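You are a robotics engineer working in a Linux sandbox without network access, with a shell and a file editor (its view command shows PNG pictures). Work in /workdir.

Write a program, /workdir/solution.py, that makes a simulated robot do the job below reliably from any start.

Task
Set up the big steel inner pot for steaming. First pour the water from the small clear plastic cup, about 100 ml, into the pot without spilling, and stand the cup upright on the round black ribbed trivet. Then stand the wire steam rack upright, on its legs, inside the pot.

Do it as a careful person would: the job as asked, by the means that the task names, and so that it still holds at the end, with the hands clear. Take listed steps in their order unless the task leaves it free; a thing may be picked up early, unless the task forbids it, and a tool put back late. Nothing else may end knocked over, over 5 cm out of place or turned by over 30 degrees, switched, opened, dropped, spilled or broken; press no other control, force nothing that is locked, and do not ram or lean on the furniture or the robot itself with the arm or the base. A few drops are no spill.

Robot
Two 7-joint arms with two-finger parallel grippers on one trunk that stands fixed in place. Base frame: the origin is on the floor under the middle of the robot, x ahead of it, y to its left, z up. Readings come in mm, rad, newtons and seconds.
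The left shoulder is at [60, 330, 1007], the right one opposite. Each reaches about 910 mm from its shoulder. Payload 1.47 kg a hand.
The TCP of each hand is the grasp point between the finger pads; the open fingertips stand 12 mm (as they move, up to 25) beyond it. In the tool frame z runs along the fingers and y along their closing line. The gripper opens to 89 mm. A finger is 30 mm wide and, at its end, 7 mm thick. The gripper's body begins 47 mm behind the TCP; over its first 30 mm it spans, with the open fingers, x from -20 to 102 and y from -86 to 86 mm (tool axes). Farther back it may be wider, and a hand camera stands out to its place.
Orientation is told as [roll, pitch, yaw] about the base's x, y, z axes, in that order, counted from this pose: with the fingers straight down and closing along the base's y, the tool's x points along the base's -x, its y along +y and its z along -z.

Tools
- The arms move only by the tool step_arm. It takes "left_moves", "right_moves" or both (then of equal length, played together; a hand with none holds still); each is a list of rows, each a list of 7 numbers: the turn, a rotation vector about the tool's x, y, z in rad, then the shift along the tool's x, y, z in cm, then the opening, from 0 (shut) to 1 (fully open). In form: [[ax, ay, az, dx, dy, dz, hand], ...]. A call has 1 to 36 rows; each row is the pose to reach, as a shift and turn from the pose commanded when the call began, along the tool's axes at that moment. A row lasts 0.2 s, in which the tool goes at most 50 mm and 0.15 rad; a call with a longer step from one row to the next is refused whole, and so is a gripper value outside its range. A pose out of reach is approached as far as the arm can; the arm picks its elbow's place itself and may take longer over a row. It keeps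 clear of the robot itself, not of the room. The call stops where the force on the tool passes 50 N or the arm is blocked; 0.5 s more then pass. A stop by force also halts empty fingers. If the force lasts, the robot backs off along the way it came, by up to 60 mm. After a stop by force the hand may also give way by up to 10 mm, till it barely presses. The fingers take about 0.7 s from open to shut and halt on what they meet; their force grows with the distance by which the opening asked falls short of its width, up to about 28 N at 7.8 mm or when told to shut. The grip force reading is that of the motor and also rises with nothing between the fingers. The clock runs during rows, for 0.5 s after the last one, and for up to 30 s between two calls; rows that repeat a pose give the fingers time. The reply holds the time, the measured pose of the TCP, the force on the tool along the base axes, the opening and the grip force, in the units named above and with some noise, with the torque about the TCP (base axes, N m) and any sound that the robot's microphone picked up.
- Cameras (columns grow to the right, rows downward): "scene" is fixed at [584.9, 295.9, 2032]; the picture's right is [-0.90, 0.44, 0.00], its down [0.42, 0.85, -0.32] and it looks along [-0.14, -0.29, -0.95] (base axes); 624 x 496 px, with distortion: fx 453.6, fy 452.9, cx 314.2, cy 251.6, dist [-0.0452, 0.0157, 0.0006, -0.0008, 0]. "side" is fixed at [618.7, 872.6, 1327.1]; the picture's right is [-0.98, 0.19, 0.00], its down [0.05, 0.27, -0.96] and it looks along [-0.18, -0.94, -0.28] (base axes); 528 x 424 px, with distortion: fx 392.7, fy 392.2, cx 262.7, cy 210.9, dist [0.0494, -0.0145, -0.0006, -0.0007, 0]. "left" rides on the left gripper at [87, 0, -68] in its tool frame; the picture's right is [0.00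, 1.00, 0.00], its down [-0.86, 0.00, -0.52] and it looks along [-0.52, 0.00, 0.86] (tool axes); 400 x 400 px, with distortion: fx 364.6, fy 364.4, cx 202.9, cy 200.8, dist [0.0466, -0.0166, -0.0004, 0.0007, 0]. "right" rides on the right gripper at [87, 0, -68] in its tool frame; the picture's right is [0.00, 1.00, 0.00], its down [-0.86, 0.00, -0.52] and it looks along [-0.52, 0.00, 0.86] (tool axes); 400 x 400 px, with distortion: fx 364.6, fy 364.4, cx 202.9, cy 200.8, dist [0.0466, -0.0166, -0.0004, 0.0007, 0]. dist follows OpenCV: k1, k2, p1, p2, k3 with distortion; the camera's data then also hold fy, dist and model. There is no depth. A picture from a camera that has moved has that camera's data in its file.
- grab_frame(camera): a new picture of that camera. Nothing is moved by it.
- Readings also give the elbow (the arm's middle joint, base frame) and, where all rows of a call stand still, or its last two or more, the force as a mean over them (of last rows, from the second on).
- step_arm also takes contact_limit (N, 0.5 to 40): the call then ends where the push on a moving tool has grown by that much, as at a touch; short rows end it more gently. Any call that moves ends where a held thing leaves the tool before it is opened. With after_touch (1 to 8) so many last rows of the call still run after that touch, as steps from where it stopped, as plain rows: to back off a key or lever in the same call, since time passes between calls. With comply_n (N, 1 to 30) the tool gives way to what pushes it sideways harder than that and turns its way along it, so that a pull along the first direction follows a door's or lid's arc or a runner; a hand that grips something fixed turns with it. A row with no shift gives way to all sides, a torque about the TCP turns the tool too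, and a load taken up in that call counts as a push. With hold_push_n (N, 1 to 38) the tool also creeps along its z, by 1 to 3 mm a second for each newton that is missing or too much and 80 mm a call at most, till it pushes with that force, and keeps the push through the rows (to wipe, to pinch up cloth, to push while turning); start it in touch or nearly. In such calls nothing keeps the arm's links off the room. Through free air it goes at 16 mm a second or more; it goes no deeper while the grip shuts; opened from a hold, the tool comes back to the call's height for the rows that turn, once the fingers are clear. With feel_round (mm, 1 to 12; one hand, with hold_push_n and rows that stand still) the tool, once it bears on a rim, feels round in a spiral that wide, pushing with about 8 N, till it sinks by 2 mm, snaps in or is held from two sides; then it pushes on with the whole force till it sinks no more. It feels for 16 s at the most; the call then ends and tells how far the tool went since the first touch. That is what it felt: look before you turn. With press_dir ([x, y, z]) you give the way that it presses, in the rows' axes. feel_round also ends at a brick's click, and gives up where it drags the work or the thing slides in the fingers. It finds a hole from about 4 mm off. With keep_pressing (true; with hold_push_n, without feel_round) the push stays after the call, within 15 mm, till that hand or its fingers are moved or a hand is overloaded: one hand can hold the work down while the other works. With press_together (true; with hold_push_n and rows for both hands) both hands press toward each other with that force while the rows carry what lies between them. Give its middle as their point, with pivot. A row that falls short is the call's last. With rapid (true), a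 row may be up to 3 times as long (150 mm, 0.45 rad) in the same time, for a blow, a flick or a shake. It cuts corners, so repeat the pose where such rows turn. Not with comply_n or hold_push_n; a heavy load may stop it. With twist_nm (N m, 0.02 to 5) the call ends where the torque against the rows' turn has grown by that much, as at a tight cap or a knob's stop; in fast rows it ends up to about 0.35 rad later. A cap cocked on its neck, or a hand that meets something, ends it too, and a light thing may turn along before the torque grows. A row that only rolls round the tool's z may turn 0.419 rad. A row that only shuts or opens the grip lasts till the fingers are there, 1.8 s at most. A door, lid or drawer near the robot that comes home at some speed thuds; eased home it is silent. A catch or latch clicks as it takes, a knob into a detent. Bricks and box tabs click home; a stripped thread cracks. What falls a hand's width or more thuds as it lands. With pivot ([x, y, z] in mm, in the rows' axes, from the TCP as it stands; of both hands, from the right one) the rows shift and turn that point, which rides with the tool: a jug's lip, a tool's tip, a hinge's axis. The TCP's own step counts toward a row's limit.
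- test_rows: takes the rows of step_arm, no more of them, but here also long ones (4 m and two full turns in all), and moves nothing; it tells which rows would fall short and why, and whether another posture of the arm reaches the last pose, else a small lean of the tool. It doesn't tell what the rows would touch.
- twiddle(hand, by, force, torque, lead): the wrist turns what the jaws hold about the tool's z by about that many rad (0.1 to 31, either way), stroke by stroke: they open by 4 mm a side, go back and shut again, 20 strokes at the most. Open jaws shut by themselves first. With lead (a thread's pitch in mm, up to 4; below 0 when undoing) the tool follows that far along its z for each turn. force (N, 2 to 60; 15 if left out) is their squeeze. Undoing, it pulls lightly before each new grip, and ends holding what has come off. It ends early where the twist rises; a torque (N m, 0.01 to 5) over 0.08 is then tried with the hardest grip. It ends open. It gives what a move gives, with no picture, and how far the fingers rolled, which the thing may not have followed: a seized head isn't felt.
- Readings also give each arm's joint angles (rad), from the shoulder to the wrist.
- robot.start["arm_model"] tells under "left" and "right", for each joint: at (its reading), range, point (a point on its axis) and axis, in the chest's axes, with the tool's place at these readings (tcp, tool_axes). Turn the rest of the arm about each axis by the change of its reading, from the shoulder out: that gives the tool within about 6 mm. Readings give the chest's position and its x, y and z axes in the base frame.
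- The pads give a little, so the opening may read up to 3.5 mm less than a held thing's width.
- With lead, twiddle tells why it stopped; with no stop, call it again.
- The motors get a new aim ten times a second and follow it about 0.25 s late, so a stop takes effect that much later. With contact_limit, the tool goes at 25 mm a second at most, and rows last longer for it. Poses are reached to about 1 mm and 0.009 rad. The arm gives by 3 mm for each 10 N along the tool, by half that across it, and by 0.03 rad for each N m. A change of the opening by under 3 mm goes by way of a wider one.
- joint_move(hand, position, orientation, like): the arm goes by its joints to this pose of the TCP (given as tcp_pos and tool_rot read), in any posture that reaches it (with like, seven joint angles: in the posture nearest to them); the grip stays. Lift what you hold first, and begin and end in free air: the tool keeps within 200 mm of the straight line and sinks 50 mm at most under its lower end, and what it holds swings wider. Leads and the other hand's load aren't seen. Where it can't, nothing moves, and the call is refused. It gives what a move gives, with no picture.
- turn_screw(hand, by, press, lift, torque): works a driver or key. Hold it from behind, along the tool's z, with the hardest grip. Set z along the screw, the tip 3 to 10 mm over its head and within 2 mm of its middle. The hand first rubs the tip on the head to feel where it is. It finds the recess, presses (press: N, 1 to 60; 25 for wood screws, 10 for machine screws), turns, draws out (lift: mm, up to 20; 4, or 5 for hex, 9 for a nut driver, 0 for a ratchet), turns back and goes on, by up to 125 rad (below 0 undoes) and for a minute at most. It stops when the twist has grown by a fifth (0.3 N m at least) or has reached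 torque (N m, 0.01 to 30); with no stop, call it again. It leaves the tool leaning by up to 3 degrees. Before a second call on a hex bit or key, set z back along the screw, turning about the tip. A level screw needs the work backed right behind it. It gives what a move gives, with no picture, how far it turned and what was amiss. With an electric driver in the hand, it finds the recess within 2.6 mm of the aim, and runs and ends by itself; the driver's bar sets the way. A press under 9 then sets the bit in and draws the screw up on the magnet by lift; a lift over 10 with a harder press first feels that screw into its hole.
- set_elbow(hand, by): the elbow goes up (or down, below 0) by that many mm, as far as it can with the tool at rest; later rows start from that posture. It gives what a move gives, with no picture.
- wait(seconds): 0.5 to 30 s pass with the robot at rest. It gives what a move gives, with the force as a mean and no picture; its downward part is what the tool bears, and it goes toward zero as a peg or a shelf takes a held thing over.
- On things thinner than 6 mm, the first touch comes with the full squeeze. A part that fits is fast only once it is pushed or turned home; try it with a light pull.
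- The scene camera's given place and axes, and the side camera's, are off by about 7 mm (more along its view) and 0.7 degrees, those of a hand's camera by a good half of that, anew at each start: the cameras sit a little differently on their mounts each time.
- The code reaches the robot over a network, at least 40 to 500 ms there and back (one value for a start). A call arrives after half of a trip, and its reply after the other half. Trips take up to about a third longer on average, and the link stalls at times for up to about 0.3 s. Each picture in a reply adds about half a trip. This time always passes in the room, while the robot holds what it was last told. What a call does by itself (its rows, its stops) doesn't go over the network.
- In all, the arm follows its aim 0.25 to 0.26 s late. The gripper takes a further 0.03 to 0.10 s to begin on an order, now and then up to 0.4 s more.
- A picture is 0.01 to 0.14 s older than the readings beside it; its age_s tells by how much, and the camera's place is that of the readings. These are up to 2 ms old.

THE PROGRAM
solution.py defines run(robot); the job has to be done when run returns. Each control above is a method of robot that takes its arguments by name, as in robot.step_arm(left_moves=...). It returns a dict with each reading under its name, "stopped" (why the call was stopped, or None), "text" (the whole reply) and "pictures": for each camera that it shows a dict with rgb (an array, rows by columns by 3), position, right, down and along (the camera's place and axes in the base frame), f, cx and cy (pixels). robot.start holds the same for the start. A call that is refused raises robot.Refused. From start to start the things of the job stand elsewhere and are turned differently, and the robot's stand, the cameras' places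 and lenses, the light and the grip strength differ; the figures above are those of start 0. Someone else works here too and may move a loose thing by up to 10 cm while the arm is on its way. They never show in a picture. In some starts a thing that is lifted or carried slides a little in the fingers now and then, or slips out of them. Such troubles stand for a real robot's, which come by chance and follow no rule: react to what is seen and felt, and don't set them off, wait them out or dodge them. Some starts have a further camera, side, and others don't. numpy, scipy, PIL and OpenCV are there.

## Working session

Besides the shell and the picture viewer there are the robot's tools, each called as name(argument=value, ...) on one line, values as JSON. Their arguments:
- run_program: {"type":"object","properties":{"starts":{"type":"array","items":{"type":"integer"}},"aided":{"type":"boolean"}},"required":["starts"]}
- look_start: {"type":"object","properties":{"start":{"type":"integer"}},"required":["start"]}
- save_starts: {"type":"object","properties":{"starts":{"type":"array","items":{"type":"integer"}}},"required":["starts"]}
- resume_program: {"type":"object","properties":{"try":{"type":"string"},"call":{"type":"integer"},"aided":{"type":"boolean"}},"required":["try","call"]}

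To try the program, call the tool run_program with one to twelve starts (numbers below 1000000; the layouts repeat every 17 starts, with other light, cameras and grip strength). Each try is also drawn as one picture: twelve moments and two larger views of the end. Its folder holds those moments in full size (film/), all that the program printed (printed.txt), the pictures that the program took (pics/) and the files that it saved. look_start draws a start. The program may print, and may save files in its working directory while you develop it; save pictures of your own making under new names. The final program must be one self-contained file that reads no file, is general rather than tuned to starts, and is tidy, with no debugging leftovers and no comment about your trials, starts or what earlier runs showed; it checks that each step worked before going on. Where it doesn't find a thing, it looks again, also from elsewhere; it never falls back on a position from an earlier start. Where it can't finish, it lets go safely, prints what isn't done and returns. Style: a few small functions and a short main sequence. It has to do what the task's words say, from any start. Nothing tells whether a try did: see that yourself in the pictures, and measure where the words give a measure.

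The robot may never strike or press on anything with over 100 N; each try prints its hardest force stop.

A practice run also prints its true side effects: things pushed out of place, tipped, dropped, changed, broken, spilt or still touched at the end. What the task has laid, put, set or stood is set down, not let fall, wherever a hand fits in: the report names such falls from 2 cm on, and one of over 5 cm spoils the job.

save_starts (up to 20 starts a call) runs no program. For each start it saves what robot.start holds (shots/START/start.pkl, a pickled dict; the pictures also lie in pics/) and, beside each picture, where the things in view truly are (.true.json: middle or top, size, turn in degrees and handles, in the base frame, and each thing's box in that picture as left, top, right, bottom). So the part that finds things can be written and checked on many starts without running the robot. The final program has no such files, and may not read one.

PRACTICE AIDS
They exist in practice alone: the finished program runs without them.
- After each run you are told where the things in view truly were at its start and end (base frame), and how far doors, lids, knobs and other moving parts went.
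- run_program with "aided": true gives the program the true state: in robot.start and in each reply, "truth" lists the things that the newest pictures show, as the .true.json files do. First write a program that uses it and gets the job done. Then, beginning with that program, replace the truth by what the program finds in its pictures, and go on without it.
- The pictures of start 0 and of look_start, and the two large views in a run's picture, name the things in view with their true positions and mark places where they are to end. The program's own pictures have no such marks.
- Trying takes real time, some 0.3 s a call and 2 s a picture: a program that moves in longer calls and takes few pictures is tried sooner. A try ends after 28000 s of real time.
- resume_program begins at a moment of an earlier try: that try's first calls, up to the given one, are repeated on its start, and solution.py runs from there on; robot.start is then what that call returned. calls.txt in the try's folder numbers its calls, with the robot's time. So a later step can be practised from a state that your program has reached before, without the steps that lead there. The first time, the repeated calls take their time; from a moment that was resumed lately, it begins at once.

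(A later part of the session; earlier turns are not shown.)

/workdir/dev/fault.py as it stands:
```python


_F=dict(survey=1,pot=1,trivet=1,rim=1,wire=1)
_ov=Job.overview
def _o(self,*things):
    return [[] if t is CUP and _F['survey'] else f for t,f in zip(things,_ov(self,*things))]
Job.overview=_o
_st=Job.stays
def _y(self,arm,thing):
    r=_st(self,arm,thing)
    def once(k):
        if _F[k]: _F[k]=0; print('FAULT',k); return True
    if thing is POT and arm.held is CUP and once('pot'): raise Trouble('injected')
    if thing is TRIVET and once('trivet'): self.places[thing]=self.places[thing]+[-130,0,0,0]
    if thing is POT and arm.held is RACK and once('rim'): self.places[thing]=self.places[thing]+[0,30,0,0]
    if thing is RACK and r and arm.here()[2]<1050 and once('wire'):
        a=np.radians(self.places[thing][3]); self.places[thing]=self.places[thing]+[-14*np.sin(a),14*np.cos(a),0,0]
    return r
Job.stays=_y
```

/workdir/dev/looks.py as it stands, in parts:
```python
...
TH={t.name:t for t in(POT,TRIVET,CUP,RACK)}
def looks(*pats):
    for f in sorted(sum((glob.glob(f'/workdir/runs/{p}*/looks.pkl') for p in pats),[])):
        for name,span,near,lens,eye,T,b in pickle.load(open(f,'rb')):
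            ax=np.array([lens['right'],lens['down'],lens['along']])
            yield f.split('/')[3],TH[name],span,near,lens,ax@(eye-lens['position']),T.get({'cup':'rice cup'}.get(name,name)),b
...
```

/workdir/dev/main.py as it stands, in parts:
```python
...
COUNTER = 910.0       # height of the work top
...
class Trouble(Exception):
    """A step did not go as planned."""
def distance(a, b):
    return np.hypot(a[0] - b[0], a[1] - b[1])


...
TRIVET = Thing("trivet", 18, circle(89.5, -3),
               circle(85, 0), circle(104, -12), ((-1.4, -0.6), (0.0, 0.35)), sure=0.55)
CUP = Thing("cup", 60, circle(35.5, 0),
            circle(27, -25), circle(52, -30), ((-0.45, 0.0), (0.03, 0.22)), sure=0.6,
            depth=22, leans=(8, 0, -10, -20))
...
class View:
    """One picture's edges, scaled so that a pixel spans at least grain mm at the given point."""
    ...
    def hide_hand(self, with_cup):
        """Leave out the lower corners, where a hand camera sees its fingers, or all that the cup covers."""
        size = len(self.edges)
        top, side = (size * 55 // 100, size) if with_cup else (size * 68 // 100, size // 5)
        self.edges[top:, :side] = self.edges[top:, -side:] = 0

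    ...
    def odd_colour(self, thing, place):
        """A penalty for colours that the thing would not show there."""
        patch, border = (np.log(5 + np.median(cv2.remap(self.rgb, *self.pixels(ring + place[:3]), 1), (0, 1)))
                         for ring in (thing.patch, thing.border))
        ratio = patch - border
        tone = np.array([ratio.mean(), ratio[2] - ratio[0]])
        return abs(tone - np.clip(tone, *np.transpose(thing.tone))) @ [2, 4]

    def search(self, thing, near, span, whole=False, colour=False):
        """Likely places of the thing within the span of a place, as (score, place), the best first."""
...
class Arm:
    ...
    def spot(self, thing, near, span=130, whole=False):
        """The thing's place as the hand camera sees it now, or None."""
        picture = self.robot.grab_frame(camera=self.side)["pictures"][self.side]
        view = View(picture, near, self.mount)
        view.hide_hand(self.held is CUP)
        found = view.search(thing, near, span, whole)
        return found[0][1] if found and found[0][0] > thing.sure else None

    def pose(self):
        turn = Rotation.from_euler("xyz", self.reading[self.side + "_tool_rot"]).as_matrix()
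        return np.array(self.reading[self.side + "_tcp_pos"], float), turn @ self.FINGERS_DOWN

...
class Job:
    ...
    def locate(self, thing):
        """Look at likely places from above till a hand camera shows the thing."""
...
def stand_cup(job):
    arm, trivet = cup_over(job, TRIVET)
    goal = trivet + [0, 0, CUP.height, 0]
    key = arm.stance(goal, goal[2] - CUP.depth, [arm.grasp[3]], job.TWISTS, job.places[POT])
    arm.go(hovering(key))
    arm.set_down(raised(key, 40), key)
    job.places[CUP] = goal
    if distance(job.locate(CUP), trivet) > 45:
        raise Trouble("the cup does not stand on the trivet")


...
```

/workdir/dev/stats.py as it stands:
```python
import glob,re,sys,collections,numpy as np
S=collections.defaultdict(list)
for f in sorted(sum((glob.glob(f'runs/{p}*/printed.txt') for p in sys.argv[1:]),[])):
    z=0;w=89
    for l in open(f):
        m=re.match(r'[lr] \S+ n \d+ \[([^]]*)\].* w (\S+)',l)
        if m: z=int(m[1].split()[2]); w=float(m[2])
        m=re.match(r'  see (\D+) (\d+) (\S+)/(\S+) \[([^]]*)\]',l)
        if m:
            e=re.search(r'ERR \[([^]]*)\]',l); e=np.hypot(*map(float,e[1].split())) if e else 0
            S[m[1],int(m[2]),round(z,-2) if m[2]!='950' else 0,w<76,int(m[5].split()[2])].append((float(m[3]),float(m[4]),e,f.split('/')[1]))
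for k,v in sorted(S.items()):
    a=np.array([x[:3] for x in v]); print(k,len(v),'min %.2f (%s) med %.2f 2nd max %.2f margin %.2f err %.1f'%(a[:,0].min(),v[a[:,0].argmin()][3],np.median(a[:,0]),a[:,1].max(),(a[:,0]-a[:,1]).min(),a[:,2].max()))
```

```bash
cd /workdir/dev; cp main.py /workdir/solution.py; cat > absent2.py <<'E'
import collections
from looks import *
S=collections.defaultdict(list); seen=set(); T=collections.defaultdict(list)
for run,th,span,near,lens,mount,t,b in looks(*sys.argv[1:]):
    if span!=200: continue
    v=View(lens,near,mount); T[th.name,int(near[2])].append(round(float(v.odd_colour(th,b[1])),2) if b[0]>th.sure else -1)
    if (run,th.name,near[2]) in seen: continue
    seen.add((run,th.name,near[2]))
    for o in TH.values():
        if o is th: continue
        n=np.r_[near[:2],COUNTER+o.height,0]; v=View(lens,n,mount); v.hide_hand(False); f=v.search(o,n,200,True)
        if f and f[0][0]>o.sure-0.1: S[o.name].append((round(float(f[0][0]),2),round(float(v.odd_colour(o,f[0][1])),2),run,th.name,int(near[2]),f[0][1][:2].round().tolist()))
for k,v in T.items(): print(k,sorted(v)[::-1][:12])
for k,v in S.items():
    print(k); [print('  ',x) for x in sorted(v)[::-1][:22]]
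E
time python3 absent2.py 008 009
```

```text
('inner pot', 1075) [0.0, 0.0, 0.0, 0.0, 0.0, 0.0, 0.0, 0.0, 0.0, 0.0, 0.0, 0.0]
('trivet', 928) [0.0, 0.0, 0.0, 0.0, 0.0, 0.0, 0.0, 0.0, 0.0, 0.0, 0.0, 0.0]
('cup', 970) [0.38, 0.0, 0.0, 0.0, 0.0, 0.0, 0.0, 0.0, 0.0, 0.0, 0.0, 0.0]
('cup', 988) [0.54, 0.48, 0.44, 0.23, 0.08, 0.06, 0.04, 0.01, 0.0, 0.0, 0.0]
('steam rack', 958) [0.08, 0.03, 0.01, 0.0, 0.0, 0.0, 0.0, 0.0, 0.0, 0.0, 0.0, 0.0]
('steam rack', 962) [2.51, 2.48, 2.42, 2.36, 2.36, 2.3, 2.24, 2.2, 2.19, 2.14, 1.16]
trivet
   (0.97, 0.0, '008_start7', 'cup', 988, [465.0, 122.0])
   (0.97, 0.0, '008_start14', 'cup', 988, [667.0, 215.0])
   (0.95, 0.0, '008_start8', 'cup', 988, [353.0, 727.0])
   (0.94, 0.0, '009_start8', 'cup', 988, [353.0, 727.0])
   (0.94, 0.0, '009_start5', 'cup', 988, [620.0, 192.0])
   (0.94, 0.0, '008_start6', 'cup', 988, [606.0, 189.0])
   (0.94, 0.0, '008_start12', 'cup', 988, [666.0, 160.0])
   (0.93, 0.0, '008_start20', 'cup', 988, [587.0, 209.0])
   (0.93, 0.0, '008_start16', 'cup', 988, [740.0, 226.0])
   (0.93, 0.0, '008_start1', 'cup', 988, [667.0, 239.0])
   (0.91, 0.0, '009_start15', 'cup', 988, [649.0, 230.0])
   (0.76, 2.21, '008_start8', 'inner pot', 1075, [478.0, 520.0])
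   (0.75, 2.39, '008_start7', 'inner pot', 1075, [458.0, -119.0])
   (0.75, 2.28, '009_start8', 'inner pot', 1075, [478.0, 520.0])
   (0.74, 2.1, '008_start14', 'inner pot', 1075, [639.0, -31.0])
   (0.66, 2.16, '008_start20', 'inner pot', 1075, [590.0, -28.0])
   (0.66, 2.15, '008_start16', 'inner pot', 1075, [637.0, -31.0])
   (0.65, 2.29, '008_start6', 'inner pot', 1075, [539.0, -46.0])
   (0.62, 2.41, '009_start15', 'inner pot', 1075, [670.0, -25.0])
   (0.61, 0.93, '008_start20', 'steam rack', 958, [756.0, -642.0])
   (0.59, 2.29, '009_start8', 'steam rack', 962, [483.0, 520.0])
   (0.59, 2.23, '008_start7', 'steam rack', 962, [444.0, -137.0])
cup
   (0.76, 0.0, '008_start1', 'trivet', 928, [469.0, 253.0])
   (0.74, 2.46, '008_start20', 'steam rack', 958, [739.0, -825.0])
   (0.61, 0.0, '008_start7', 'trivet', 928, [241.0, 194.0])
steam rack
   (0.55, 1.44, '008_start7', 'trivet', 928, [462.0, 123.0])
   (0.51, 1.12, '008_start8', 'trivet', 928, [352.0, 724.0])
   (0.49, 1.66, '008_start7', 'cup', 988, [462.0, 123.0])
   (0.49, 1.37, '008_start6', 'trivet', 928, [602.0, 192.0])
   (0.49, 1.13, '009_start5', 'trivet', 928, [616.0, 194.0])
   (0.48, 1.17, '009_start8', 'trivet', 928, [353.0, 723.0])
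   (0.48, 0.82, '008_start14', 'trivet', 928, [668.0, 217.0])
   (0.47, 0.91, '008_start12', 'trivet', 928, [658.0, 162.0])
   (0.45, 0.9, '009_start5', 'cup', 988, [617.0, 193.0])
   (0.43, 0.88, '008_start14', 'cup', 988, [667.0, 218.0])
   (0.41, 0.7, '009_start15', 'cup', 988, [633.0, 230.0])
   (0.4, 1.61, '009_start8', 'cup', 988, [339.0, 731.0])
   (0.4, 1.38, '008_start8', 'cup', 988, [350.0, 727.0])
   (0.4, 0.9, '009_start15', 'trivet', 928, [639.0, 228.0])
   (0.39, 0.87, '008_start16', 'trivet', 928, [731.0, 224.0])
   (0.38, 0.89, '008_start20', 'cup', 988, [587.0, 215.0])
   (0.38, 0.7, '008_start1', 'trivet', 928, [668.0, 242.0])
   (0.37, 1.55, '008_start6', 'cup', 988, [599.0, 190.0])
   (0.36, 0.87, '008_start20', 'trivet', 928, [586.0, 216.0])
   (0.35, 0.84, '008_start16', 'cup', 988, [731.0, 224.0])
   (0.34, 1.3, '008_start12', 'cup', 988, [662.0, 167.0])
   (0.34, 0.69, '008_start1', 'cup', 988, [667.0, 243.0])
inner pot
   (0.7, 0.0, '008_start8', 'steam rack', 962, [481.0, 510.0])
   (0.67, 0.0, '009_start8', 'steam rack', 962, [480.0, 510.0])
   (0.63, 0.0, '008_start7', 'steam rack', 962, [452.0, -131.0])
   (0.6, 0.0, '008_start6', 'steam rack', 962, [548.0, -51.0])
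   (0.6, 0.0, '008_start20', 'steam rack', 962, [602.0, -29.0])
   (0.58, 0.0, '008_start1', 'steam rack', 962, [716.0, 10.0])
   (0.57, 0.0, '008_start14', 'steam rack', 962, [649.0, -31.0])
   (0.56, 0.0, '009_start5', 'steam rack', 962, [593.0, -67.0])
   (0.55, 0.0, '008_start16', 'steam rack', 962, [648.0, -29.0])
   (0.55, 0.0, '008_start12', 'steam rack', 962, [601.0, -81.0])
   (0.48, 0.0, '009_start15', 'steam rack', 962, [659.0, -26.0])
real	1m51.706s
user	1m48.692s
sys	0m0.514s
```

```bash
cd /workdir/dev; python3 - <<'E'
s=open('main.py').read()
old='''        """The thing's place as the hand camera sees it now, or None."""
        picture = self.robot.grab_frame(camera=self.side)["pictures"][self.side]
        view = View(picture, near, self.mount)
        view.hide_hand(self.held is CUP)
        found = view.search(thing, near, span, whole)
        return found[0][1] if found and found[0][0] > thing.sure else None
'''
new='''        """The thing's place as the hand camera sees it now, or None.
        In a wide view other round things show too, so one in an unexpected place must have its colours."""
        picture = self.robot.grab_frame(camera=self.side)["pictures"][self.side]
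        view = View(picture, near, self.mount)
        view.hide_hand(self.held is CUP)
        for score, place in view.search(thing, near, span, whole):
            if score > thing.sure and (not whole or distance(place, near) < 40 or view.odd_colour(thing, place) < 0.65):
                return place
        return None
'''
assert old in s; s=s.replace(old,new)
old='''    if distance(job.locate(CUP), trivet) > 45:
        raise Trouble("the cup does not stand on the trivet")
'''
new='''    if distance(job.locate(CUP), job.locate(TRIVET)) > 55:
        job.places[CUP][2] = COUNTER + CUP.height
        raise Trouble("the cup does not stand on the trivet")
'''
assert old in s; s=s.replace(old,new)
open('main.py','w').write(s)
E
sed -i 's/^_F=.*/_F=dict(survey=0,pot=0,trivet=1,rim=0,wire=0)/' fault.py
cat main.py tail.py fault.py > ../solution.py
```

```text
(no output)
```

run_program(starts=[8,5], aided=true)

```text
start 8: the program ran to its end; ended at 236 s after 88 calls; force stops 0; side effects: none; picture: runs/010_start8/film.png
truly, at the start (base frame, mm): rice cup middle [56.0, 665.0, 940.0], turned -19.0 degrees; inner pot middle [481.0, 509.0, 992.0], turned -45.0 degrees; trivet middle [354.0, 726.0, 919.0], turned -134.0 degrees; steam rack middle [590.0, 167.0, 935.0], turned 57.0 degrees; inner pot top [481.0, 509.0, 914.0], turned -45.0 degrees; glass lid middle [-64.0, 856.0, 935.0], turned -45.0 degrees
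truly, at the end (base frame, mm): rice cup middle [354.0, 727.0, 958.0], turned -56.0 degrees; inner pot middle [481.0, 509.0, 992.0], turned -45.0 degrees; trivet middle [354.0, 726.0, 919.0], turned -134.0 degrees; steam rack middle [483.0, 509.0, 939.0], turned 23.0 degrees; inner pot top [481.0, 509.0, 914.0], turned -45.0 degrees
truly, parts that move: plus key slides from 0 (shut) to 2 (open) mm: -0 at the start, -0 to -0 on the way, -0 at the end; minus key slides from 0 (shut) to 2 (open) mm: -0 at the start, -0 to -0 on the way, -0 at the end; steam key slides from 0 (shut) to 2 (open) mm: -0 at the start, -0 to -0 on the way, -0 at the end; meat key slides from 0 (shut) to 2 (open) mm: -0 at the start, -0 to -0 on the way, -0 at the end; rice key slides from 0 (shut) to 2 (open) mm: -0 at the start, -0 to -0 on the way, -0 at the end; warm key slides from 0 (shut) to 2 (open) mm: -0 at the start, -0 to -0 on the way, -0 at the end; slow key slides from 0 (shut) to 2 (open) mm: -0 at the start, -0 to -0 on the way, -0 at the end; sear key slides from 0 (shut) to 2 (open) mm: -0 at the start, -0 to -0 on the way, -0 at the end

start 5: the program ran to its end; ended at 278 s after 93 calls; force stops 0; side effects: none; picture: runs/010_start5/film.png
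truly, at the start (base frame, mm): rice cup middle [498.0, 352.0, 940.0], turned 83.0 degrees; inner pot middle [594.0, -65.0, 992.0], turned -176.0 degrees; trivet middle [620.0, 190.0, 919.0], turned -90.0 degrees; steam rack middle [422.0, -411.0, 935.0], turned 108.0 degrees; inner pot top [594.0, -65.0, 914.0], turned -176.0 degrees
truly, at the end (base frame, mm): rice cup middle [622.0, 190.0, 958.0], turned 65.0 degrees; inner pot middle [594.0, -65.0, 992.0], turned -176.0 degrees; trivet middle [620.0, 190.0, 919.0], turned -90.0 degrees; steam rack middle [594.0, -64.0, 939.0], turned -153.0 degrees; inner pot top [594.0, -65.0, 914.0], turned -176.0 degrees
truly, parts that move: plus key slides from 0 (shut) to 2 (open) mm: -0 at the start, -0 to -0 on the way, -0 at the end; minus key slides from 0 (shut) to 2 (open) mm: -0 at the start, -0 to -0 on the way, -0 at the end; steam key slides from 0 (shut) to 2 (open) mm: -0 at the start, -0 to -0 on the way, -0 at the end; meat key slides from 0 (shut) to 2 (open) mm: -0 at the start, -0 to -0 on the way, -0 at the end; top drawer unit drawer slides from 0 (shut) to 475 (open) mm: 0 at the start, 0 to 0 on the way, 0 at the end; second drawer unit drawer slides from 0 (shut) to 475 (open) mm: 0 at the start, 0 to 0 on the way, 0 at the end; rice key slides from 0 (shut) to 2 (open) mm: -0 at the start, -0 to -0 on the way, -0 at the end; warm key slides from 0 (shut) to 2 (open) mm: -0 at the start, -0 to -0 on the way, -0 at the end
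```

```bash
cd /workdir; grep -h Trouble runs/010_*/printed.txt; cat dev/main.py dev/tail.py > solution.py; grep -c FAULT solution.py
```

```text
Trouble: the cup does not stand on the trivet
Trouble: the cup does not stand on the trivet
0
```

run_program(starts=[102,103,104,105,106,107,108,109,110,111,112,113])

```text
start 102: the program ran to its end; ended at 204 s after 65 calls; force stops 0; side effects: none; picture: runs/011_start102/film.png
truly, at the start (base frame, mm): rice cup middle [446.0, 200.0, 940.0], turned 62.0 degrees; inner pot middle [650.0, 20.0, 992.0], turned -90.0 degrees; trivet middle [670.0, 290.0, 919.0], turned -90.0 degrees; steam rack middle [465.0, -321.0, 935.0], turned 127.0 degrees; inner pot top [650.0, 20.0, 914.0], turned -90.0 degrees
truly, at the end (base frame, mm): rice cup middle [671.0, 289.0, 958.0], turned 76.0 degrees; inner pot middle [650.0, 20.0, 992.0], turned -90.0 degrees; trivet middle [670.0, 290.0, 919.0], turned -90.0 degrees; steam rack middle [650.0, 19.0, 939.0], turned -149.0 degrees; inner pot top [650.0, 20.0, 914.0], turned -90.0 degrees
truly, parts that move: plus key slides from 0 (shut) to 2 (open) mm: -0 at the start, -0 to -0 on the way, -0 at the end; minus key slides from 0 (shut) to 2 (open) mm: -0 at the start, -0 to -0 on the way, -0 at the end; meat key slides from 0 (shut) to 2 (open) mm: -0 at the start, -0 to -0 on the way, -0 at the end; steam key slides from 0 (shut) to 2 (open) mm: -0 at the start, -0 to -0 on the way, -0 at the end; rice key slides from 0 (shut) to 2 (open) mm: -0 at the start, -0 to -0 on the way, -0 at the end; box near outer flap turns from 0 (shut) to 150 (open) degrees: 6.4 at the start, 6.4 to 6.4 on the way, 6.4 at the end; top drawer unit drawer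 slides from 0 (shut) to 475 (open) mm: 0 at the start, 0 to 0 on the way, 0 at the end; second drawer unit drawer slides from 0 (shut) to 475 (open) mm: 0 at the start, 0 to 0 on the way, 0 at the end

start 103: the program ran to its end; ended at 205 s after 63 calls; force stops 0; side effects: none; picture: runs/011_start103/film.png
truly, at the start (base frame, mm): rice cup middle [471.0, 254.0, 940.0], turned -81.0 degrees; inner pot middle [719.0, 9.0, 992.0], turned 89.0 degrees; trivet middle [670.0, 240.0, 919.0], turned -90.0 degrees; steam rack middle [514.0, -428.0, 935.0], turned 175.0 degrees; inner pot top [719.0, 9.0, 914.0], turned 89.0 degrees
truly, at the end (base frame, mm): rice cup middle [672.0, 241.0, 958.0], turned -79.0 degrees; inner pot middle [719.0, 9.0, 992.0], turned 89.0 degrees; trivet middle [670.0, 240.0, 919.0], turned -90.0 degrees; steam rack middle [720.0, 11.0, 939.0], turned -153.0 degrees; inner pot top [719.0, 9.0, 914.0], turned 89.0 degrees
truly, parts that move: minus key slides from 0 (shut) to 2 (open) mm: -0 at the start, -0 to -0 on the way, -0 at the end; plus key slides from 0 (shut) to 2 (open) mm: -0 at the start, -0 to -0 on the way, -0 at the end; rice key slides from 0 (shut) to 2 (open) mm: -0 at the start, -0 to -0 on the way, -0 at the end; meat key slides from 0 (shut) to 2 (open) mm: -0 at the start, -0 to -0 on the way, -0 at the end; steam key slides from 0 (shut) to 2 (open) mm: -0 at the start, -0 to -0 on the way, -0 at the end; sear key slides from 0 (shut) to 2 (open) mm: -0 at the start, -0 to -0 on the way, -0 at the end; slow key slides from 0 (shut) to 2 (open) mm: -0 at the start, -0 to -0 on the way, -0 at the end; top drawer unit drawer slides from 0 (shut) to 475 (open) mm: 0 at the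 start, 0 to 0 on the way, 0 at the end

start 104: the program ran to its end; ended at 197 s after 62 calls; force stops 0; side effects: none; picture: runs/011_start104/film.png
truly, at the start (base frame, mm): rice cup middle [367.0, 370.0, 940.0], turned 26.0 degrees; inner pot middle [481.0, 509.0, 992.0], turned -45.0 degrees; trivet middle [304.0, 714.0, 919.0], turned -45.0 degrees; steam rack middle [593.0, 169.0, 935.0], turned -100.0 degrees; inner pot top [481.0, 509.0, 914.0], turned -45.0 degrees
truly, at the end (base frame, mm): rice cup middle [304.0, 712.0, 958.0], turned 179.0 degrees; inner pot middle [481.0, 509.0, 992.0], turned -45.0 degrees; trivet middle [304.0, 714.0, 919.0], turned -45.0 degrees; steam rack middle [480.0, 504.0, 939.0], turned 22.0 degrees; inner pot top [481.0, 509.0, 914.0], turned -45.0 degrees
truly, parts that move: plus key slides from 0 (shut) to 2 (open) mm: -0 at the start, -0 to -0 on the way, -0 at the end; minus key slides from 0 (shut) to 2 (open) mm: -0 at the start, -0 to -0 on the way, -0 at the end; steam key slides from 0 (shut) to 2 (open) mm: -0 at the start, -0 to -0 on the way, -0 at the end; meat key slides from 0 (shut) to 2 (open) mm: -0 at the start, -0 to -0 on the way, -0 at the end; rice key slides from 0 (shut) to 2 (open) mm: -0 at the start, -0 to -0 on the way, -0 at the end; warm key slides from 0 (shut) to 2 (open) mm: -0 at the start, -0 to -0 on the way, -0 at the end; slow key slides from 0 (shut) to 2 (open) mm: -0 at the start, -0 to -0 on the way, -0 at the end; sear key slides from 0 (shut) to 2 (open) mm: -0 at the start, -0 to -0 on the way, -0 at the end

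start 105: the program ran to its end; ended at 268 s after 78 calls; force stops 0; side effects: none; picture: runs/011_start105/film.png
truly, at the start (base frame, mm): rice cup middle [402.0, 402.0, 940.0], turned -160.0 degrees; inner pot middle [600.0, -30.0, 992.0], turned -90.0 degrees; trivet middle [588.0, 210.0, 919.0], turned 86.0 degrees; steam rack middle [443.0, -466.0, 935.0], turned -156.0 degrees; inner pot top [600.0, -30.0, 914.0], turned -90.0 degrees
truly, at the end (base frame, mm): rice cup middle [588.0, 212.0, 958.0], turned 168.0 degrees; inner pot middle [600.0, -30.0, 992.0], turned -90.0 degrees; trivet middle [588.0, 210.0, 919.0], turned 86.0 degrees; steam rack middle [599.0, -29.0, 939.0], turned -151.0 degrees; inner pot top [600.0, -30.0, 914.0], turned -90.0 degrees
truly, parts that move: plus key slides from 0 (shut) to 2 (open) mm: -0 at the start, -0 to -0 on the way, -0 at the end; minus key slides from 0 (shut) to 2 (open) mm: -0 at the start, -0 to -0 on the way, -0 at the end; steam key slides from 0 (shut) to 2 (open) mm: -0 at the start, -0 to -0 on the way, -0 at the end; meat key slides from 0 (shut) to 2 (open) mm: -0 at the start, -0 to -0 on the way, -0 at the end; rice key slides from 0 (shut) to 2 (open) mm: -0 at the start, -0 to -0 on the way, -0 at the end; warm key slides from 0 (shut) to 2 (open) mm: -0 at the start, -0 to -0 on the way, -0 at the end; slow key slides from 0 (shut) to 2 (open) mm: -0 at the start, -0 to -0 on the way, -0 at the end; sear key slides from 0 (shut) to 2 (open) mm: -0 at the start, -0 to -0 on the way, -0 at the end

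start 106: the program ran to its end; ended at 239 s after 78 calls; force stops 0; side effects: none; picture: runs/011_start106/film.png
truly, at the start (base frame, mm): rice cup middle [458.0, 311.0, 940.0], turned -145.0 degrees; inner pot middle [600.0, -30.0, 992.0], turned -90.0 degrees; trivet middle [643.0, 218.0, 919.0], turned 109.0 degrees; steam rack middle [439.0, -425.0, 935.0], turned 132.0 degrees; inner pot top [600.0, -30.0, 914.0], turned -90.0 degrees
truly, at the end (base frame, mm): rice cup middle [645.0, 218.0, 958.0], turned -153.0 degrees; inner pot middle [600.0, -30.0, 992.0], turned -90.0 degrees; trivet middle [643.0, 218.0, 919.0], turned 109.0 degrees; steam rack middle [602.0, -26.0, 939.0], turned -151.0 degrees; inner pot top [600.0, -30.0, 914.0], turned -90.0 degrees
truly, parts that move: plus key slides from 0 (shut) to 2 (open) mm: -0 at the start, -0 to -0 on the way, -0 at the end; minus key slides from 0 (shut) to 2 (open) mm: -0 at the start, -0 to -0 on the way, -0 at the end; steam key slides from 0 (shut) to 2 (open) mm: -0 at the start, -0 to -0 on the way, -0 at the end; meat key slides from 0 (shut) to 2 (open) mm: -0 at the start, -0 to -0 on the way, -0 at the end; rice key slides from 0 (shut) to 2 (open) mm: -0 at the start, -0 to -0 on the way, -0 at the end; top drawer unit drawer slides from 0 (shut) to 475 (open) mm: 0 at the start, 0 to 0 on the way, 0 at the end; warm key slides from 0 (shut) to 2 (open) mm: -0 at the start, -0 to -0 on the way, -0 at the end; slow key slides from 0 (shut) to 2 (open) mm: -0 at the start, -0 to -0 on the way, -0 at the end

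start 107: the program ran to its end; ended at 254 s after 81 calls; force stops 0; side effects: none; picture: runs/011_start107/film.png
truly, at the start (base frame, mm): rice cup middle [498.0, 352.0, 940.0], turned 83.0 degrees; inner pot middle [594.0, -65.0, 992.0], turned -176.0 degrees; trivet middle [620.0, 190.0, 919.0], turned -90.0 degrees; steam rack middle [422.0, -411.0, 935.0], turned 107.0 degrees; inner pot top [594.0, -65.0, 914.0], turned -176.0 degrees
truly, at the end (base frame, mm): rice cup middle [620.0, 189.0, 958.0], turned 64.0 degrees; inner pot middle [594.0, -65.0, 992.0], turned -176.0 degrees; trivet middle [620.0, 190.0, 919.0], turned -90.0 degrees; steam rack middle [593.0, -65.0, 939.0], turned -154.0 degrees; inner pot top [594.0, -65.0, 914.0], turned -176.0 degrees
truly, parts that move: plus key slides from 0 (shut) to 2 (open) mm: -0 at the start, -0 to -0 on the way, -0 at the end; minus key slides from 0 (shut) to 2 (open) mm: -0 at the start, -0 to -0 on the way, -0 at the end; steam key slides from 0 (shut) to 2 (open) mm: -0 at the start, -0 to -0 on the way, -0 at the end; meat key slides from 0 (shut) to 2 (open) mm: -0 at the start, -0 to -0 on the way, -0 at the end; box near outer flap turns from 0 (shut) to 150 (open) degrees: 6.4 at the start, 6.4 to 6.4 on the way, 6.4 at the end; box front inner flap turns from 0 (shut) to 150 (open) degrees: -0 at the start, -0 to -0 on the way, -0 at the end; rice key slides from 0 (shut) to 2 (open) mm: -0 at the start, -0 to -0 on the way, -0 at the end; warm key slides from 0 (shut) to 2 (open) mm: -0 at the start, -0 to -0 on the way, -0 at the end

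start 108: the program ran to its end; ended at 235 s after 69 calls; force stops 0; side effects: none; picture: runs/011_start108/film.png
truly, at the start (base frame, mm): rice cup middle [314.0, -40.0, 940.0], turned 57.0 degrees; inner pot middle [545.0, -53.0, 992.0], turned -90.0 degrees; trivet middle [606.0, 188.0, 919.0], turned 94.0 degrees; steam rack middle [336.0, -426.0, 935.0], turned -148.0 degrees; inner pot top [545.0, -53.0, 914.0], turned -90.0 degrees
truly, at the end (base frame, mm): rice cup middle [606.0, 189.0, 958.0], turned 99.0 degrees; inner pot middle [545.0, -53.0, 992.0], turned -90.0 degrees; trivet middle [606.0, 188.0, 919.0], turned 94.0 degrees; steam rack middle [545.0, -53.0, 939.0], turned -150.0 degrees; inner pot top [545.0, -53.0, 914.0], turned -90.0 degrees; glass lid middle [360.0, 550.0, 935.0], turned -90.0 degrees
truly, parts that move: plus key slides from 0 (shut) to 2 (open) mm: -0 at the start, -0 to -0 on the way, -0 at the end; minus key slides from 0 (shut) to 2 (open) mm: -0 at the start, -0 to -0 on the way, -0 at the end; steam key slides from 0 (shut) to 2 (open) mm: -0 at the start, -0 to -0 on the way, -0 at the end; meat key slides from 0 (shut) to 2 (open) mm: -0 at the start, -0 to -0 on the way, -0 at the end; rice key slides from 0 (shut) to 2 (open) mm: -0 at the start, -0 to -0 on the way, -0 at the end; warm key slides from 0 (shut) to 2 (open) mm: -0 at the start, -0 to -0 on the way, -0 at the end; slow key slides from 0 (shut) to 2 (open) mm: -0 at the start, -0 to -0 on the way, -0 at the end; sear key slides from 0 (shut) to 2 (open) mm: -0 at the start, -0 to -0 on the way, -0 at the end

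start 109: the program ran to its end; ended at 206 s after 64 calls; force stops 0; side effects: none; picture: runs/011_start109/film.png
truly, at the start (base frame, mm): rice cup middle [237.0, 198.0, 940.0], turned -7.0 degrees; inner pot middle [450.0, -130.0, 992.0], turned -90.0 degrees; trivet middle [461.0, 125.0, 919.0], turned 92.0 degrees; steam rack middle [294.0, -452.0, 935.0], turned 176.0 degrees; inner pot top [450.0, -130.0, 914.0], turned -90.0 degrees; minus key middle [691.0, -34.0, 1068.0], slid to -0.0 (shut 0.0, open 2.0)
truly, at the end (base frame, mm): rice cup middle [462.0, 128.0, 958.0], turned 0.0 degrees; inner pot middle [450.0, -130.0, 992.0], turned -90.0 degrees; trivet middle [461.0, 125.0, 919.0], turned 92.0 degrees; steam rack middle [448.0, -132.0, 939.0], turned -153.0 degrees; inner pot top [450.0, -130.0, 914.0], turned -90.0 degrees; glass lid middle [310.0, 500.0, 935.0], turned -90.0 degrees
truly, parts that move: minus key slides from 0 (shut) to 2 (open) mm: -0 at the start, -0 to -0 on the way, -0 at the end; plus key slides from 0 (shut) to 2 (open) mm: -0 at the start, -0 to -0 on the way, -0 at the end; steam key slides from 0 (shut) to 2 (open) mm: -0 at the start, -0 to -0 on the way, -0 at the end; meat key slides from 0 (shut) to 2 (open) mm: -0 at the start, -0 to -0 on the way, -0 at the end; rice key slides from 0 (shut) to 2 (open) mm: -0 at the start, -0 to -0 on the way, -0 at the end; warm key slides from 0 (shut) to 2 (open) mm: -0 at the start, -0 to -0 on the way, -0 at the end; slow key slides from 0 (shut) to 2 (open) mm: -0 at the start, -0 to -0 on the way, -0 at the end; sear key slides from 0 (shut) to 2 (open) mm: -0 at the start, -0 to -0 on the way, -0 at the end

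start 110: the program ran to its end; ended at 236 s after 79 calls; force stops 0; side effects: none; picture: runs/011_start110/film.png
truly, at the start (base frame, mm): rice cup middle [56.0, 665.0, 940.0], turned -19.0 degrees; inner pot middle [481.0, 509.0, 992.0], turned -45.0 degrees; trivet middle [354.0, 726.0, 919.0], turned -134.0 degrees; steam rack middle [590.0, 167.0, 935.0], turned 57.0 degrees; inner pot top [481.0, 509.0, 914.0], turned -45.0 degrees; glass lid middle [-64.0, 856.0, 935.0], turned -45.0 degrees
truly, at the end (base frame, mm): rice cup middle [353.0, 727.0, 958.0], turned -57.0 degrees; inner pot middle [481.0, 509.0, 992.0], turned -45.0 degrees; trivet middle [354.0, 726.0, 919.0], turned -134.0 degrees; steam rack middle [482.0, 509.0, 939.0], turned 23.0 degrees; inner pot top [481.0, 509.0, 914.0], turned -45.0 degrees
truly, parts that move: plus key slides from 0 (shut) to 2 (open) mm: -0 at the start, -0 to -0 on the way, -0 at the end; minus key slides from 0 (shut) to 2 (open) mm: -0 at the start, -0 to -0 on the way, -0 at the end; steam key slides from 0 (shut) to 2 (open) mm: -0 at the start, -0 to -0 on the way, -0 at the end; meat key slides from 0 (shut) to 2 (open) mm: -0 at the start, -0 to -0 on the way, -0 at the end; rice key slides from 0 (shut) to 2 (open) mm: -0 at the start, -0 to -0 on the way, -0 at the end; warm key slides from 0 (shut) to 2 (open) mm: -0 at the start, -0 to -0 on the way, -0 at the end; slow key slides from 0 (shut) to 2 (open) mm: -0 at the start, -0 to -0 on the way, -0 at the end; sear key slides from 0 (shut) to 2 (open) mm: -0 at the start, -0 to -0 on the way, -0 at the end

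start 111: the program ran to its end; ended at 203 s after 63 calls; force stops 0; side effects: none; picture: runs/011_start111/film.png
truly, at the start (base frame, mm): rice cup middle [425.0, 307.0, 940.0], turned 75.0 degrees; inner pot middle [600.0, -80.0, 992.0], turned -90.0 degrees; trivet middle [618.0, 162.0, 919.0], turned -77.0 degrees; steam rack middle [413.0, -440.0, 935.0], turned -160.0 degrees; inner pot top [600.0, -80.0, 914.0], turned -90.0 degrees
truly, at the end (base frame, mm): rice cup middle [619.0, 160.0, 958.0], turned 62.0 degrees; inner pot middle [600.0, -80.0, 992.0], turned -90.0 degrees; trivet middle [618.0, 162.0, 919.0], turned -77.0 degrees; steam rack middle [600.0, -80.0, 939.0], turned -156.0 degrees; inner pot top [600.0, -80.0, 914.0], turned -90.0 degrees
truly, parts that move: plus key slides from 0 (shut) to 2 (open) mm: -0 at the start, -0 to -0 on the way, -0 at the end; minus key slides from 0 (shut) to 2 (open) mm: -0 at the start, -0 to -0 on the way, -0 at the end; steam key slides from 0 (shut) to 2 (open) mm: -0 at the start, -0 to -0 on the way, -0 at the end; meat key slides from 0 (shut) to 2 (open) mm: -0 at the start, -0 to -0 on the way, -0 at the end; box near outer flap turns from 0 (shut) to 150 (open) degrees: 6.4 at the start, 6.4 to 6.4 on the way, 6.4 at the end; top drawer unit drawer slides from 0 (shut) to 475 (open) mm: 0 at the start, 0 to 0 on the way, 0 at the end; rice key slides from 0 (shut) to 2 (open) mm: -0 at the start, -0 to -0 on the way, -0 at the end; warm key slides from 0 (shut) to 2 (open) mm: -0 at the start, -0 to -0 on the way, -0 at the end

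start 112: the program ran to its end; ended at 217 s after 63 calls; force stops 0; side effects: none; picture: runs/011_start112/film.png
truly, at the start (base frame, mm): rice cup middle [396.0, 182.0, 940.0], turned -159.0 degrees; inner pot middle [600.0, 20.0, 992.0], turned -90.0 degrees; trivet middle [650.0, 261.0, 919.0], turned 80.0 degrees; steam rack middle [441.0, -350.0, 935.0], turned -155.0 degrees; inner pot top [600.0, 20.0, 914.0], turned -90.0 degrees
truly, at the end (base frame, mm): rice cup middle [653.0, 260.0, 958.0], turned -141.0 degrees; inner pot middle [600.0, 20.0, 992.0], turned -90.0 degrees; trivet middle [650.0, 261.0, 919.0], turned 80.0 degrees; steam rack middle [601.0, 20.0, 939.0], turned -148.0 degrees; inner pot top [600.0, 20.0, 914.0], turned -90.0 degrees
truly, parts that move: plus key slides from 0 (shut) to 2 (open) mm: -0 at the start, -0 to -0 on the way, -0 at the end; minus key slides from 0 (shut) to 2 (open) mm: -0 at the start, -0 to -0 on the way, -0 at the end; meat key slides from 0 (shut) to 2 (open) mm: -0 at the start, -0 to -0 on the way, -0 at the end; steam key slides from 0 (shut) to 2 (open) mm: -0 at the start, -0 to -0 on the way, -0 at the end; rice key slides from 0 (shut) to 2 (open) mm: -0 at the start, -0 to -0 on the way, -0 at the end; slow key slides from 0 (shut) to 2 (open) mm: -0 at the start, -0 to -0 on the way, -0 at the end; warm key slides from 0 (shut) to 2 (open) mm: -0 at the start, -0 to -0 on the way, -0 at the end; sear key slides from 0 (shut) to 2 (open) mm: -0 at the start, -0 to -0 on the way, -0 at the end

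start 113: the program ran to its end; ended at 220 s after 63 calls; force stops 0; side effects: none; picture: runs/011_start113/film.png
truly, at the start (base frame, mm): rice cup middle [456.0, 337.0, 940.0], turned -118.0 degrees; inner pot middle [650.0, -30.0, 992.0], turned -90.0 degrees; trivet middle [715.0, 237.0, 919.0], turned -1.0 degrees; steam rack middle [472.0, -382.0, 935.0], turned 38.0 degrees; inner pot top [650.0, -30.0, 914.0], turned -90.0 degrees
truly, at the end (base frame, mm): rice cup middle [713.0, 241.0, 958.0], turned -127.0 degrees; inner pot middle [650.0, -30.0, 992.0], turned -90.0 degrees; trivet middle [715.0, 237.0, 919.0], turned -1.0 degrees; steam rack middle [649.0, -28.0, 939.0], turned 27.0 degrees; inner pot top [650.0, -30.0, 914.0], turned -90.0 degrees
truly, parts that move: plus key slides from 0 (shut) to 2 (open) mm: -0 at the start, -0 to -0 on the way, -0 at the end; minus key slides from 0 (shut) to 2 (open) mm: -0 at the start, -0 to -0 on the way, -0 at the end; steam key slides from 0 (shut) to 2 (open) mm: -0 at the start, -0 to -0 on the way, -0 at the end; box near outer flap turns from 0 (shut) to 150 (open) degrees: 6.4 at the start, 6.4 to 6.4 on the way, 6.4 at the end; rice key slides from 0 (shut) to 2 (open) mm: -0 at the start, -0 to -0 on the way, -0 at the end; meat key slides from 0 (shut) to 2 (open) mm: -0 at the start, -0 to -0 on the way, -0 at the end; warm key slides from 0 (shut) to 2 (open) mm: -0 at the start, -0 to -0 on the way, -0 at the end; slow key slides from 0 (shut) to 2 (open) mm: -0 at the start, -0 to -0 on the way, -0 at the end
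```

```bash
cd /workdir; grep -E "Trouble|Not done" runs/011_*/printed.txt; grep -H weigh runs/011_*/printed.txt | awk '{printf "%s %s; ", substr($1,10,8), $NF} END {print ""}'; python3 dev/stats.py 011; cat runs/011_start105/printed.txt | sed 's/ *$//'
```

```text
runs/011_start105/printed.txt:Trouble: the steam rack was moved, or something is in the way
runs/011_start106/printed.txt:Trouble: the steam rack was moved, or something is in the way
runs/011_start107/printed.txt:Trouble: the steam rack slipped out of the fingers
start102 0.05; start102 0.06; start103 0.12; start103 0.04; start104 0.27; start104 0.14; start105 0.18; start105 0.1; start106 0.03; start106 0.17; start107 0.24; start107 0.12; start108 0.24; start108 0.19; start109 0.26; start109 0.2; start110 0.15; start110 0.24; start111 0.21; start111 0.21; start112 0.12; start112 0.04; start113 0.21; start113 0.3; 
('cup', 130, 1000, False, 970) 12 min 0.76 (011_start110) med 0.80 2nd max 0.52 margin 0.29 err 0.0
('cup', 130, 1200, False, 970) 12 min 0.81 (011_start107) med 0.87 2nd max 0.51 margin 0.30 err 0.0
('cup', 200, 1300, False, 970) 20 min 0.04 (011_start110) med 0.75 2nd max 0.29 margin 0.01 err 0.0
('cup', 200, 1300, False, 988) 12 min 0.76 (011_start113) med 0.81 2nd max 0.16 margin 0.67 err 0.0
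('cup', 950, 0, False, 970) 13 min 0.26 (011_start110) med 0.60 2nd max 0.38 margin 0.17 err 0.0
('inner pot', 130, 1200, True, 1075) 24 min 0.59 (011_start106) med 0.65 2nd max 0.52 margin 0.13 err 0.0
('inner pot', 200, 1300, False, 1075) 27 min 0.56 (011_start106) med 0.62 2nd max 0.36 margin 0.21 err 0.0
('inner pot', 950, 0, False, 1075) 12 min 0.50 (011_start102) med 0.58 2nd max 0.11 margin 0.43 err 0.0
('steam rack', 130, 1000, False, 958) 15 min 0.53 (011_start106) med 0.64 2nd max 0.45 margin 0.19 err 0.0
('steam rack', 130, 1200, False, 958) 16 min 0.57 (011_start105) med 0.66 2nd max 0.31 margin 0.31 err 0.0
('steam rack', 200, 1300, False, 958) 16 min 0.23 (011_start108) med 0.49 2nd max 0.30 margin 0.07 err 0.0
('steam rack', 200, 1300, False, 962) 12 min 0.49 (011_start103) med 0.66 2nd max 0.45 margin 0.07 err 0.0
('steam rack', 950, 0, False, 958) 13 min 0.24 (011_start105) med 0.32 2nd max 0.25 margin 0.01 err 0.0
('trivet', 130, 1200, True, 928) 12 min 0.80 (011_start104) med 0.84 2nd max 0.35 margin 0.45 err 0.0
('trivet', 200, 1300, False, 928) 24 min 0.89 (011_start102) med 0.93 2nd max 0.15 margin 0.77 err 0.0
('trivet', 950, 0, False, 928) 12 min 0.84 (011_start104) med 0.92 2nd max 0.30 margin 0.58 err 0.0
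l 9.7 n 40 [  75  280 1300    0    0]  w 89.0
r 19.5 n 40 [ -75  280 1300    0    0]  w 88.8
  see inner pot 950 0.64/0.10 [ 605  -26 1075    0]
  see trivet 950 0.91/-0.23 [593 217 928   0]
  see cup 950 0.62/0.38 [408 408 970   0]
  see steam rack 950 0.24/0.11 [ 441 -465  958   26]
r 37.2 n 28 [  29  513 1300   40    0]  w 88.8
  see inner pot 200 0.63/0.34 [ 599  -30 1075    0] moved 7  odd 0.00
r 44.1 n 24 [ -75  280 1300    0    0]  w 88.8
l 49.5 n 22 [ -12  464 1300   35    0]  w 89.0
  see trivet 200 0.96/0.12 [592 213 928   0] moved 4  odd 0.00
l 53.2 n 9 [  13  346 1300   22    0]  w 89.0
  see cup 200 0.74/0.21 [403 407 970   0] moved 5  odd 0.00
l 56.0 n 3 [  13  343 1300   22    0]  w 89.0
l 58.2 n 6 [  13  351 1160    8    0]  w 89.0
  see cup 130 0.84/0.30 [403 404 970   0] moved 2
l 66.6 n 32 [  12  351 1015    8    0]  w 89.0
  see cup 130 0.81/0.50 [402 402 970   0] moved 2
l 71.6 n 16 [ 12 350 948   8   0]  w 89.0
l 77.2 n 13 [  13  352 1159    8    0]  w 70.0
l 84.5 n 31 [ -34  619 1160    8    0]  w 70.0
  see inner pot 130 0.82/0.18 [ 604  -30 1075    0] moved 4
l 99.2 n 53 [ -34  657 1190  108    0]  w 68.8
  weigh 0.18
l 110.2 n 30 [ -34  618 1160    8    0]  w 66.4
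  weigh 0.1
l 118.0 n 15 [ -12  545 1160    8    0]  w 66.4
  see trivet 130 0.92/0.29 [591 211 928   0] moved 2
l 120.5 n 3 [ -13  544 1160    8    0]  w 66.4
l 137.6 n 75 [-13 544 941   8   0] off [-0.   0.3 14.2  0.1 -0.2] w 66.4 stopped in row 22 (left hand): the force on the tool changed
l 142.4 n 13 [ -13  544 1159    8    0]  w 88.3
l 144.9 n 7 [ -13  463 1300   35    0]  w 88.3
  see cup 200 0.80/0.04 [589 214 988   0] moved 3  odd 0.43
l 147.4 n 3 [ -13  463 1300   35    0]  w 88.3
  see trivet 200 0.96/0.14 [592 213 928   0] moved 1  odd 0.00
l 153.4 n 20 [  75  280 1300    0    0]  w 88.3
r 160.0 n 28 [  29  511 1300   40    0]  w 88.8
  see inner pot 200 0.64/0.10 [ 599  -30 1075    0] moved 5  odd 0.00
r 165.0 n 14 [ -19  376 1300   25    0]  w 88.8
  see steam rack 200 0.45/0.17 [ 443 -467  958   25] moved 3  odd 0.00
r 167.7 n 3 [ -20  378 1300   25    0]  w 88.8
r 171.7 n 9 [ -20  407 1160   15   45]  w 82.1
  see steam rack 130 0.62/0.23 [ 441 -465  958   23] moved 2
r 181.3 n 36 [ -20  404 1003   15   43]  w 82.1
  see steam rack 130 0.65/0.28 [ 424 -411  958   26] moved 56
Trouble: the steam rack was moved, or something is in the way
r 189.6 n 11 [ -20  407 1160   15   45]  w 82.1
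r 194.7 n 15 [  29  508 1300   39    0]  w 88.8
  see inner pot 200 0.63/0.33 [ 598  -30 1075    0] moved 0  odd 0.00
r 199.7 n 13 [ -13  356 1300   23    0]  w 88.8
  see steam rack 200 0.40/0.04 [ 424 -411  958   26] moved 0  odd 0.00
r 202.3 n 3 [ -13  357 1300   23    0]  w 88.8
r 206.0 n 8 [ -13  373 1160   15   39]  w 81.9
  see steam rack 130 0.57/0.20 [ 424 -408  958   27] moved 3
r 215.4 n 35 [ -12  372 1003   15   39]  w 81.9
  see steam rack 130 0.61/0.35 [ 424 -411  958   26] moved 2
r 220.0 n 12 [-12 373 958  15  39]  w 81.9
r 225.3 n 13 [ -13  374 1159   15   39]  w 69.6
r 231.8 n 28 [  29  616 1180   15    0]  w 69.6
  see inner pot 130 0.64/0.30 [ 600  -30 1075    0] moved 1
r 250.0 n 84 [ 29 617 937  15   0] off [-0.1  0.  42.9  0.4  0.1] w 68.7 stopped in row 15 (right hand): the force on the tool change
r 253.2 n 17 [ 29 617 937  15   0] off [ 0.1 -0.3 24.3  0.6  0.2] w 69.8 stopped in row 12 (right hand): the force on the tool change
r 258.3 n 14 [  29  615 1180   15    0]  w 81.5
r 260.6 n 7 [  29  509 1300   39    0]  w 81.5
  see steam rack 200 0.63/0.45 [599 -27 962  29] moved 3  odd 2.46
r 267.2 n 24 [ -75  280 1300    0    0]  w 81.5
```

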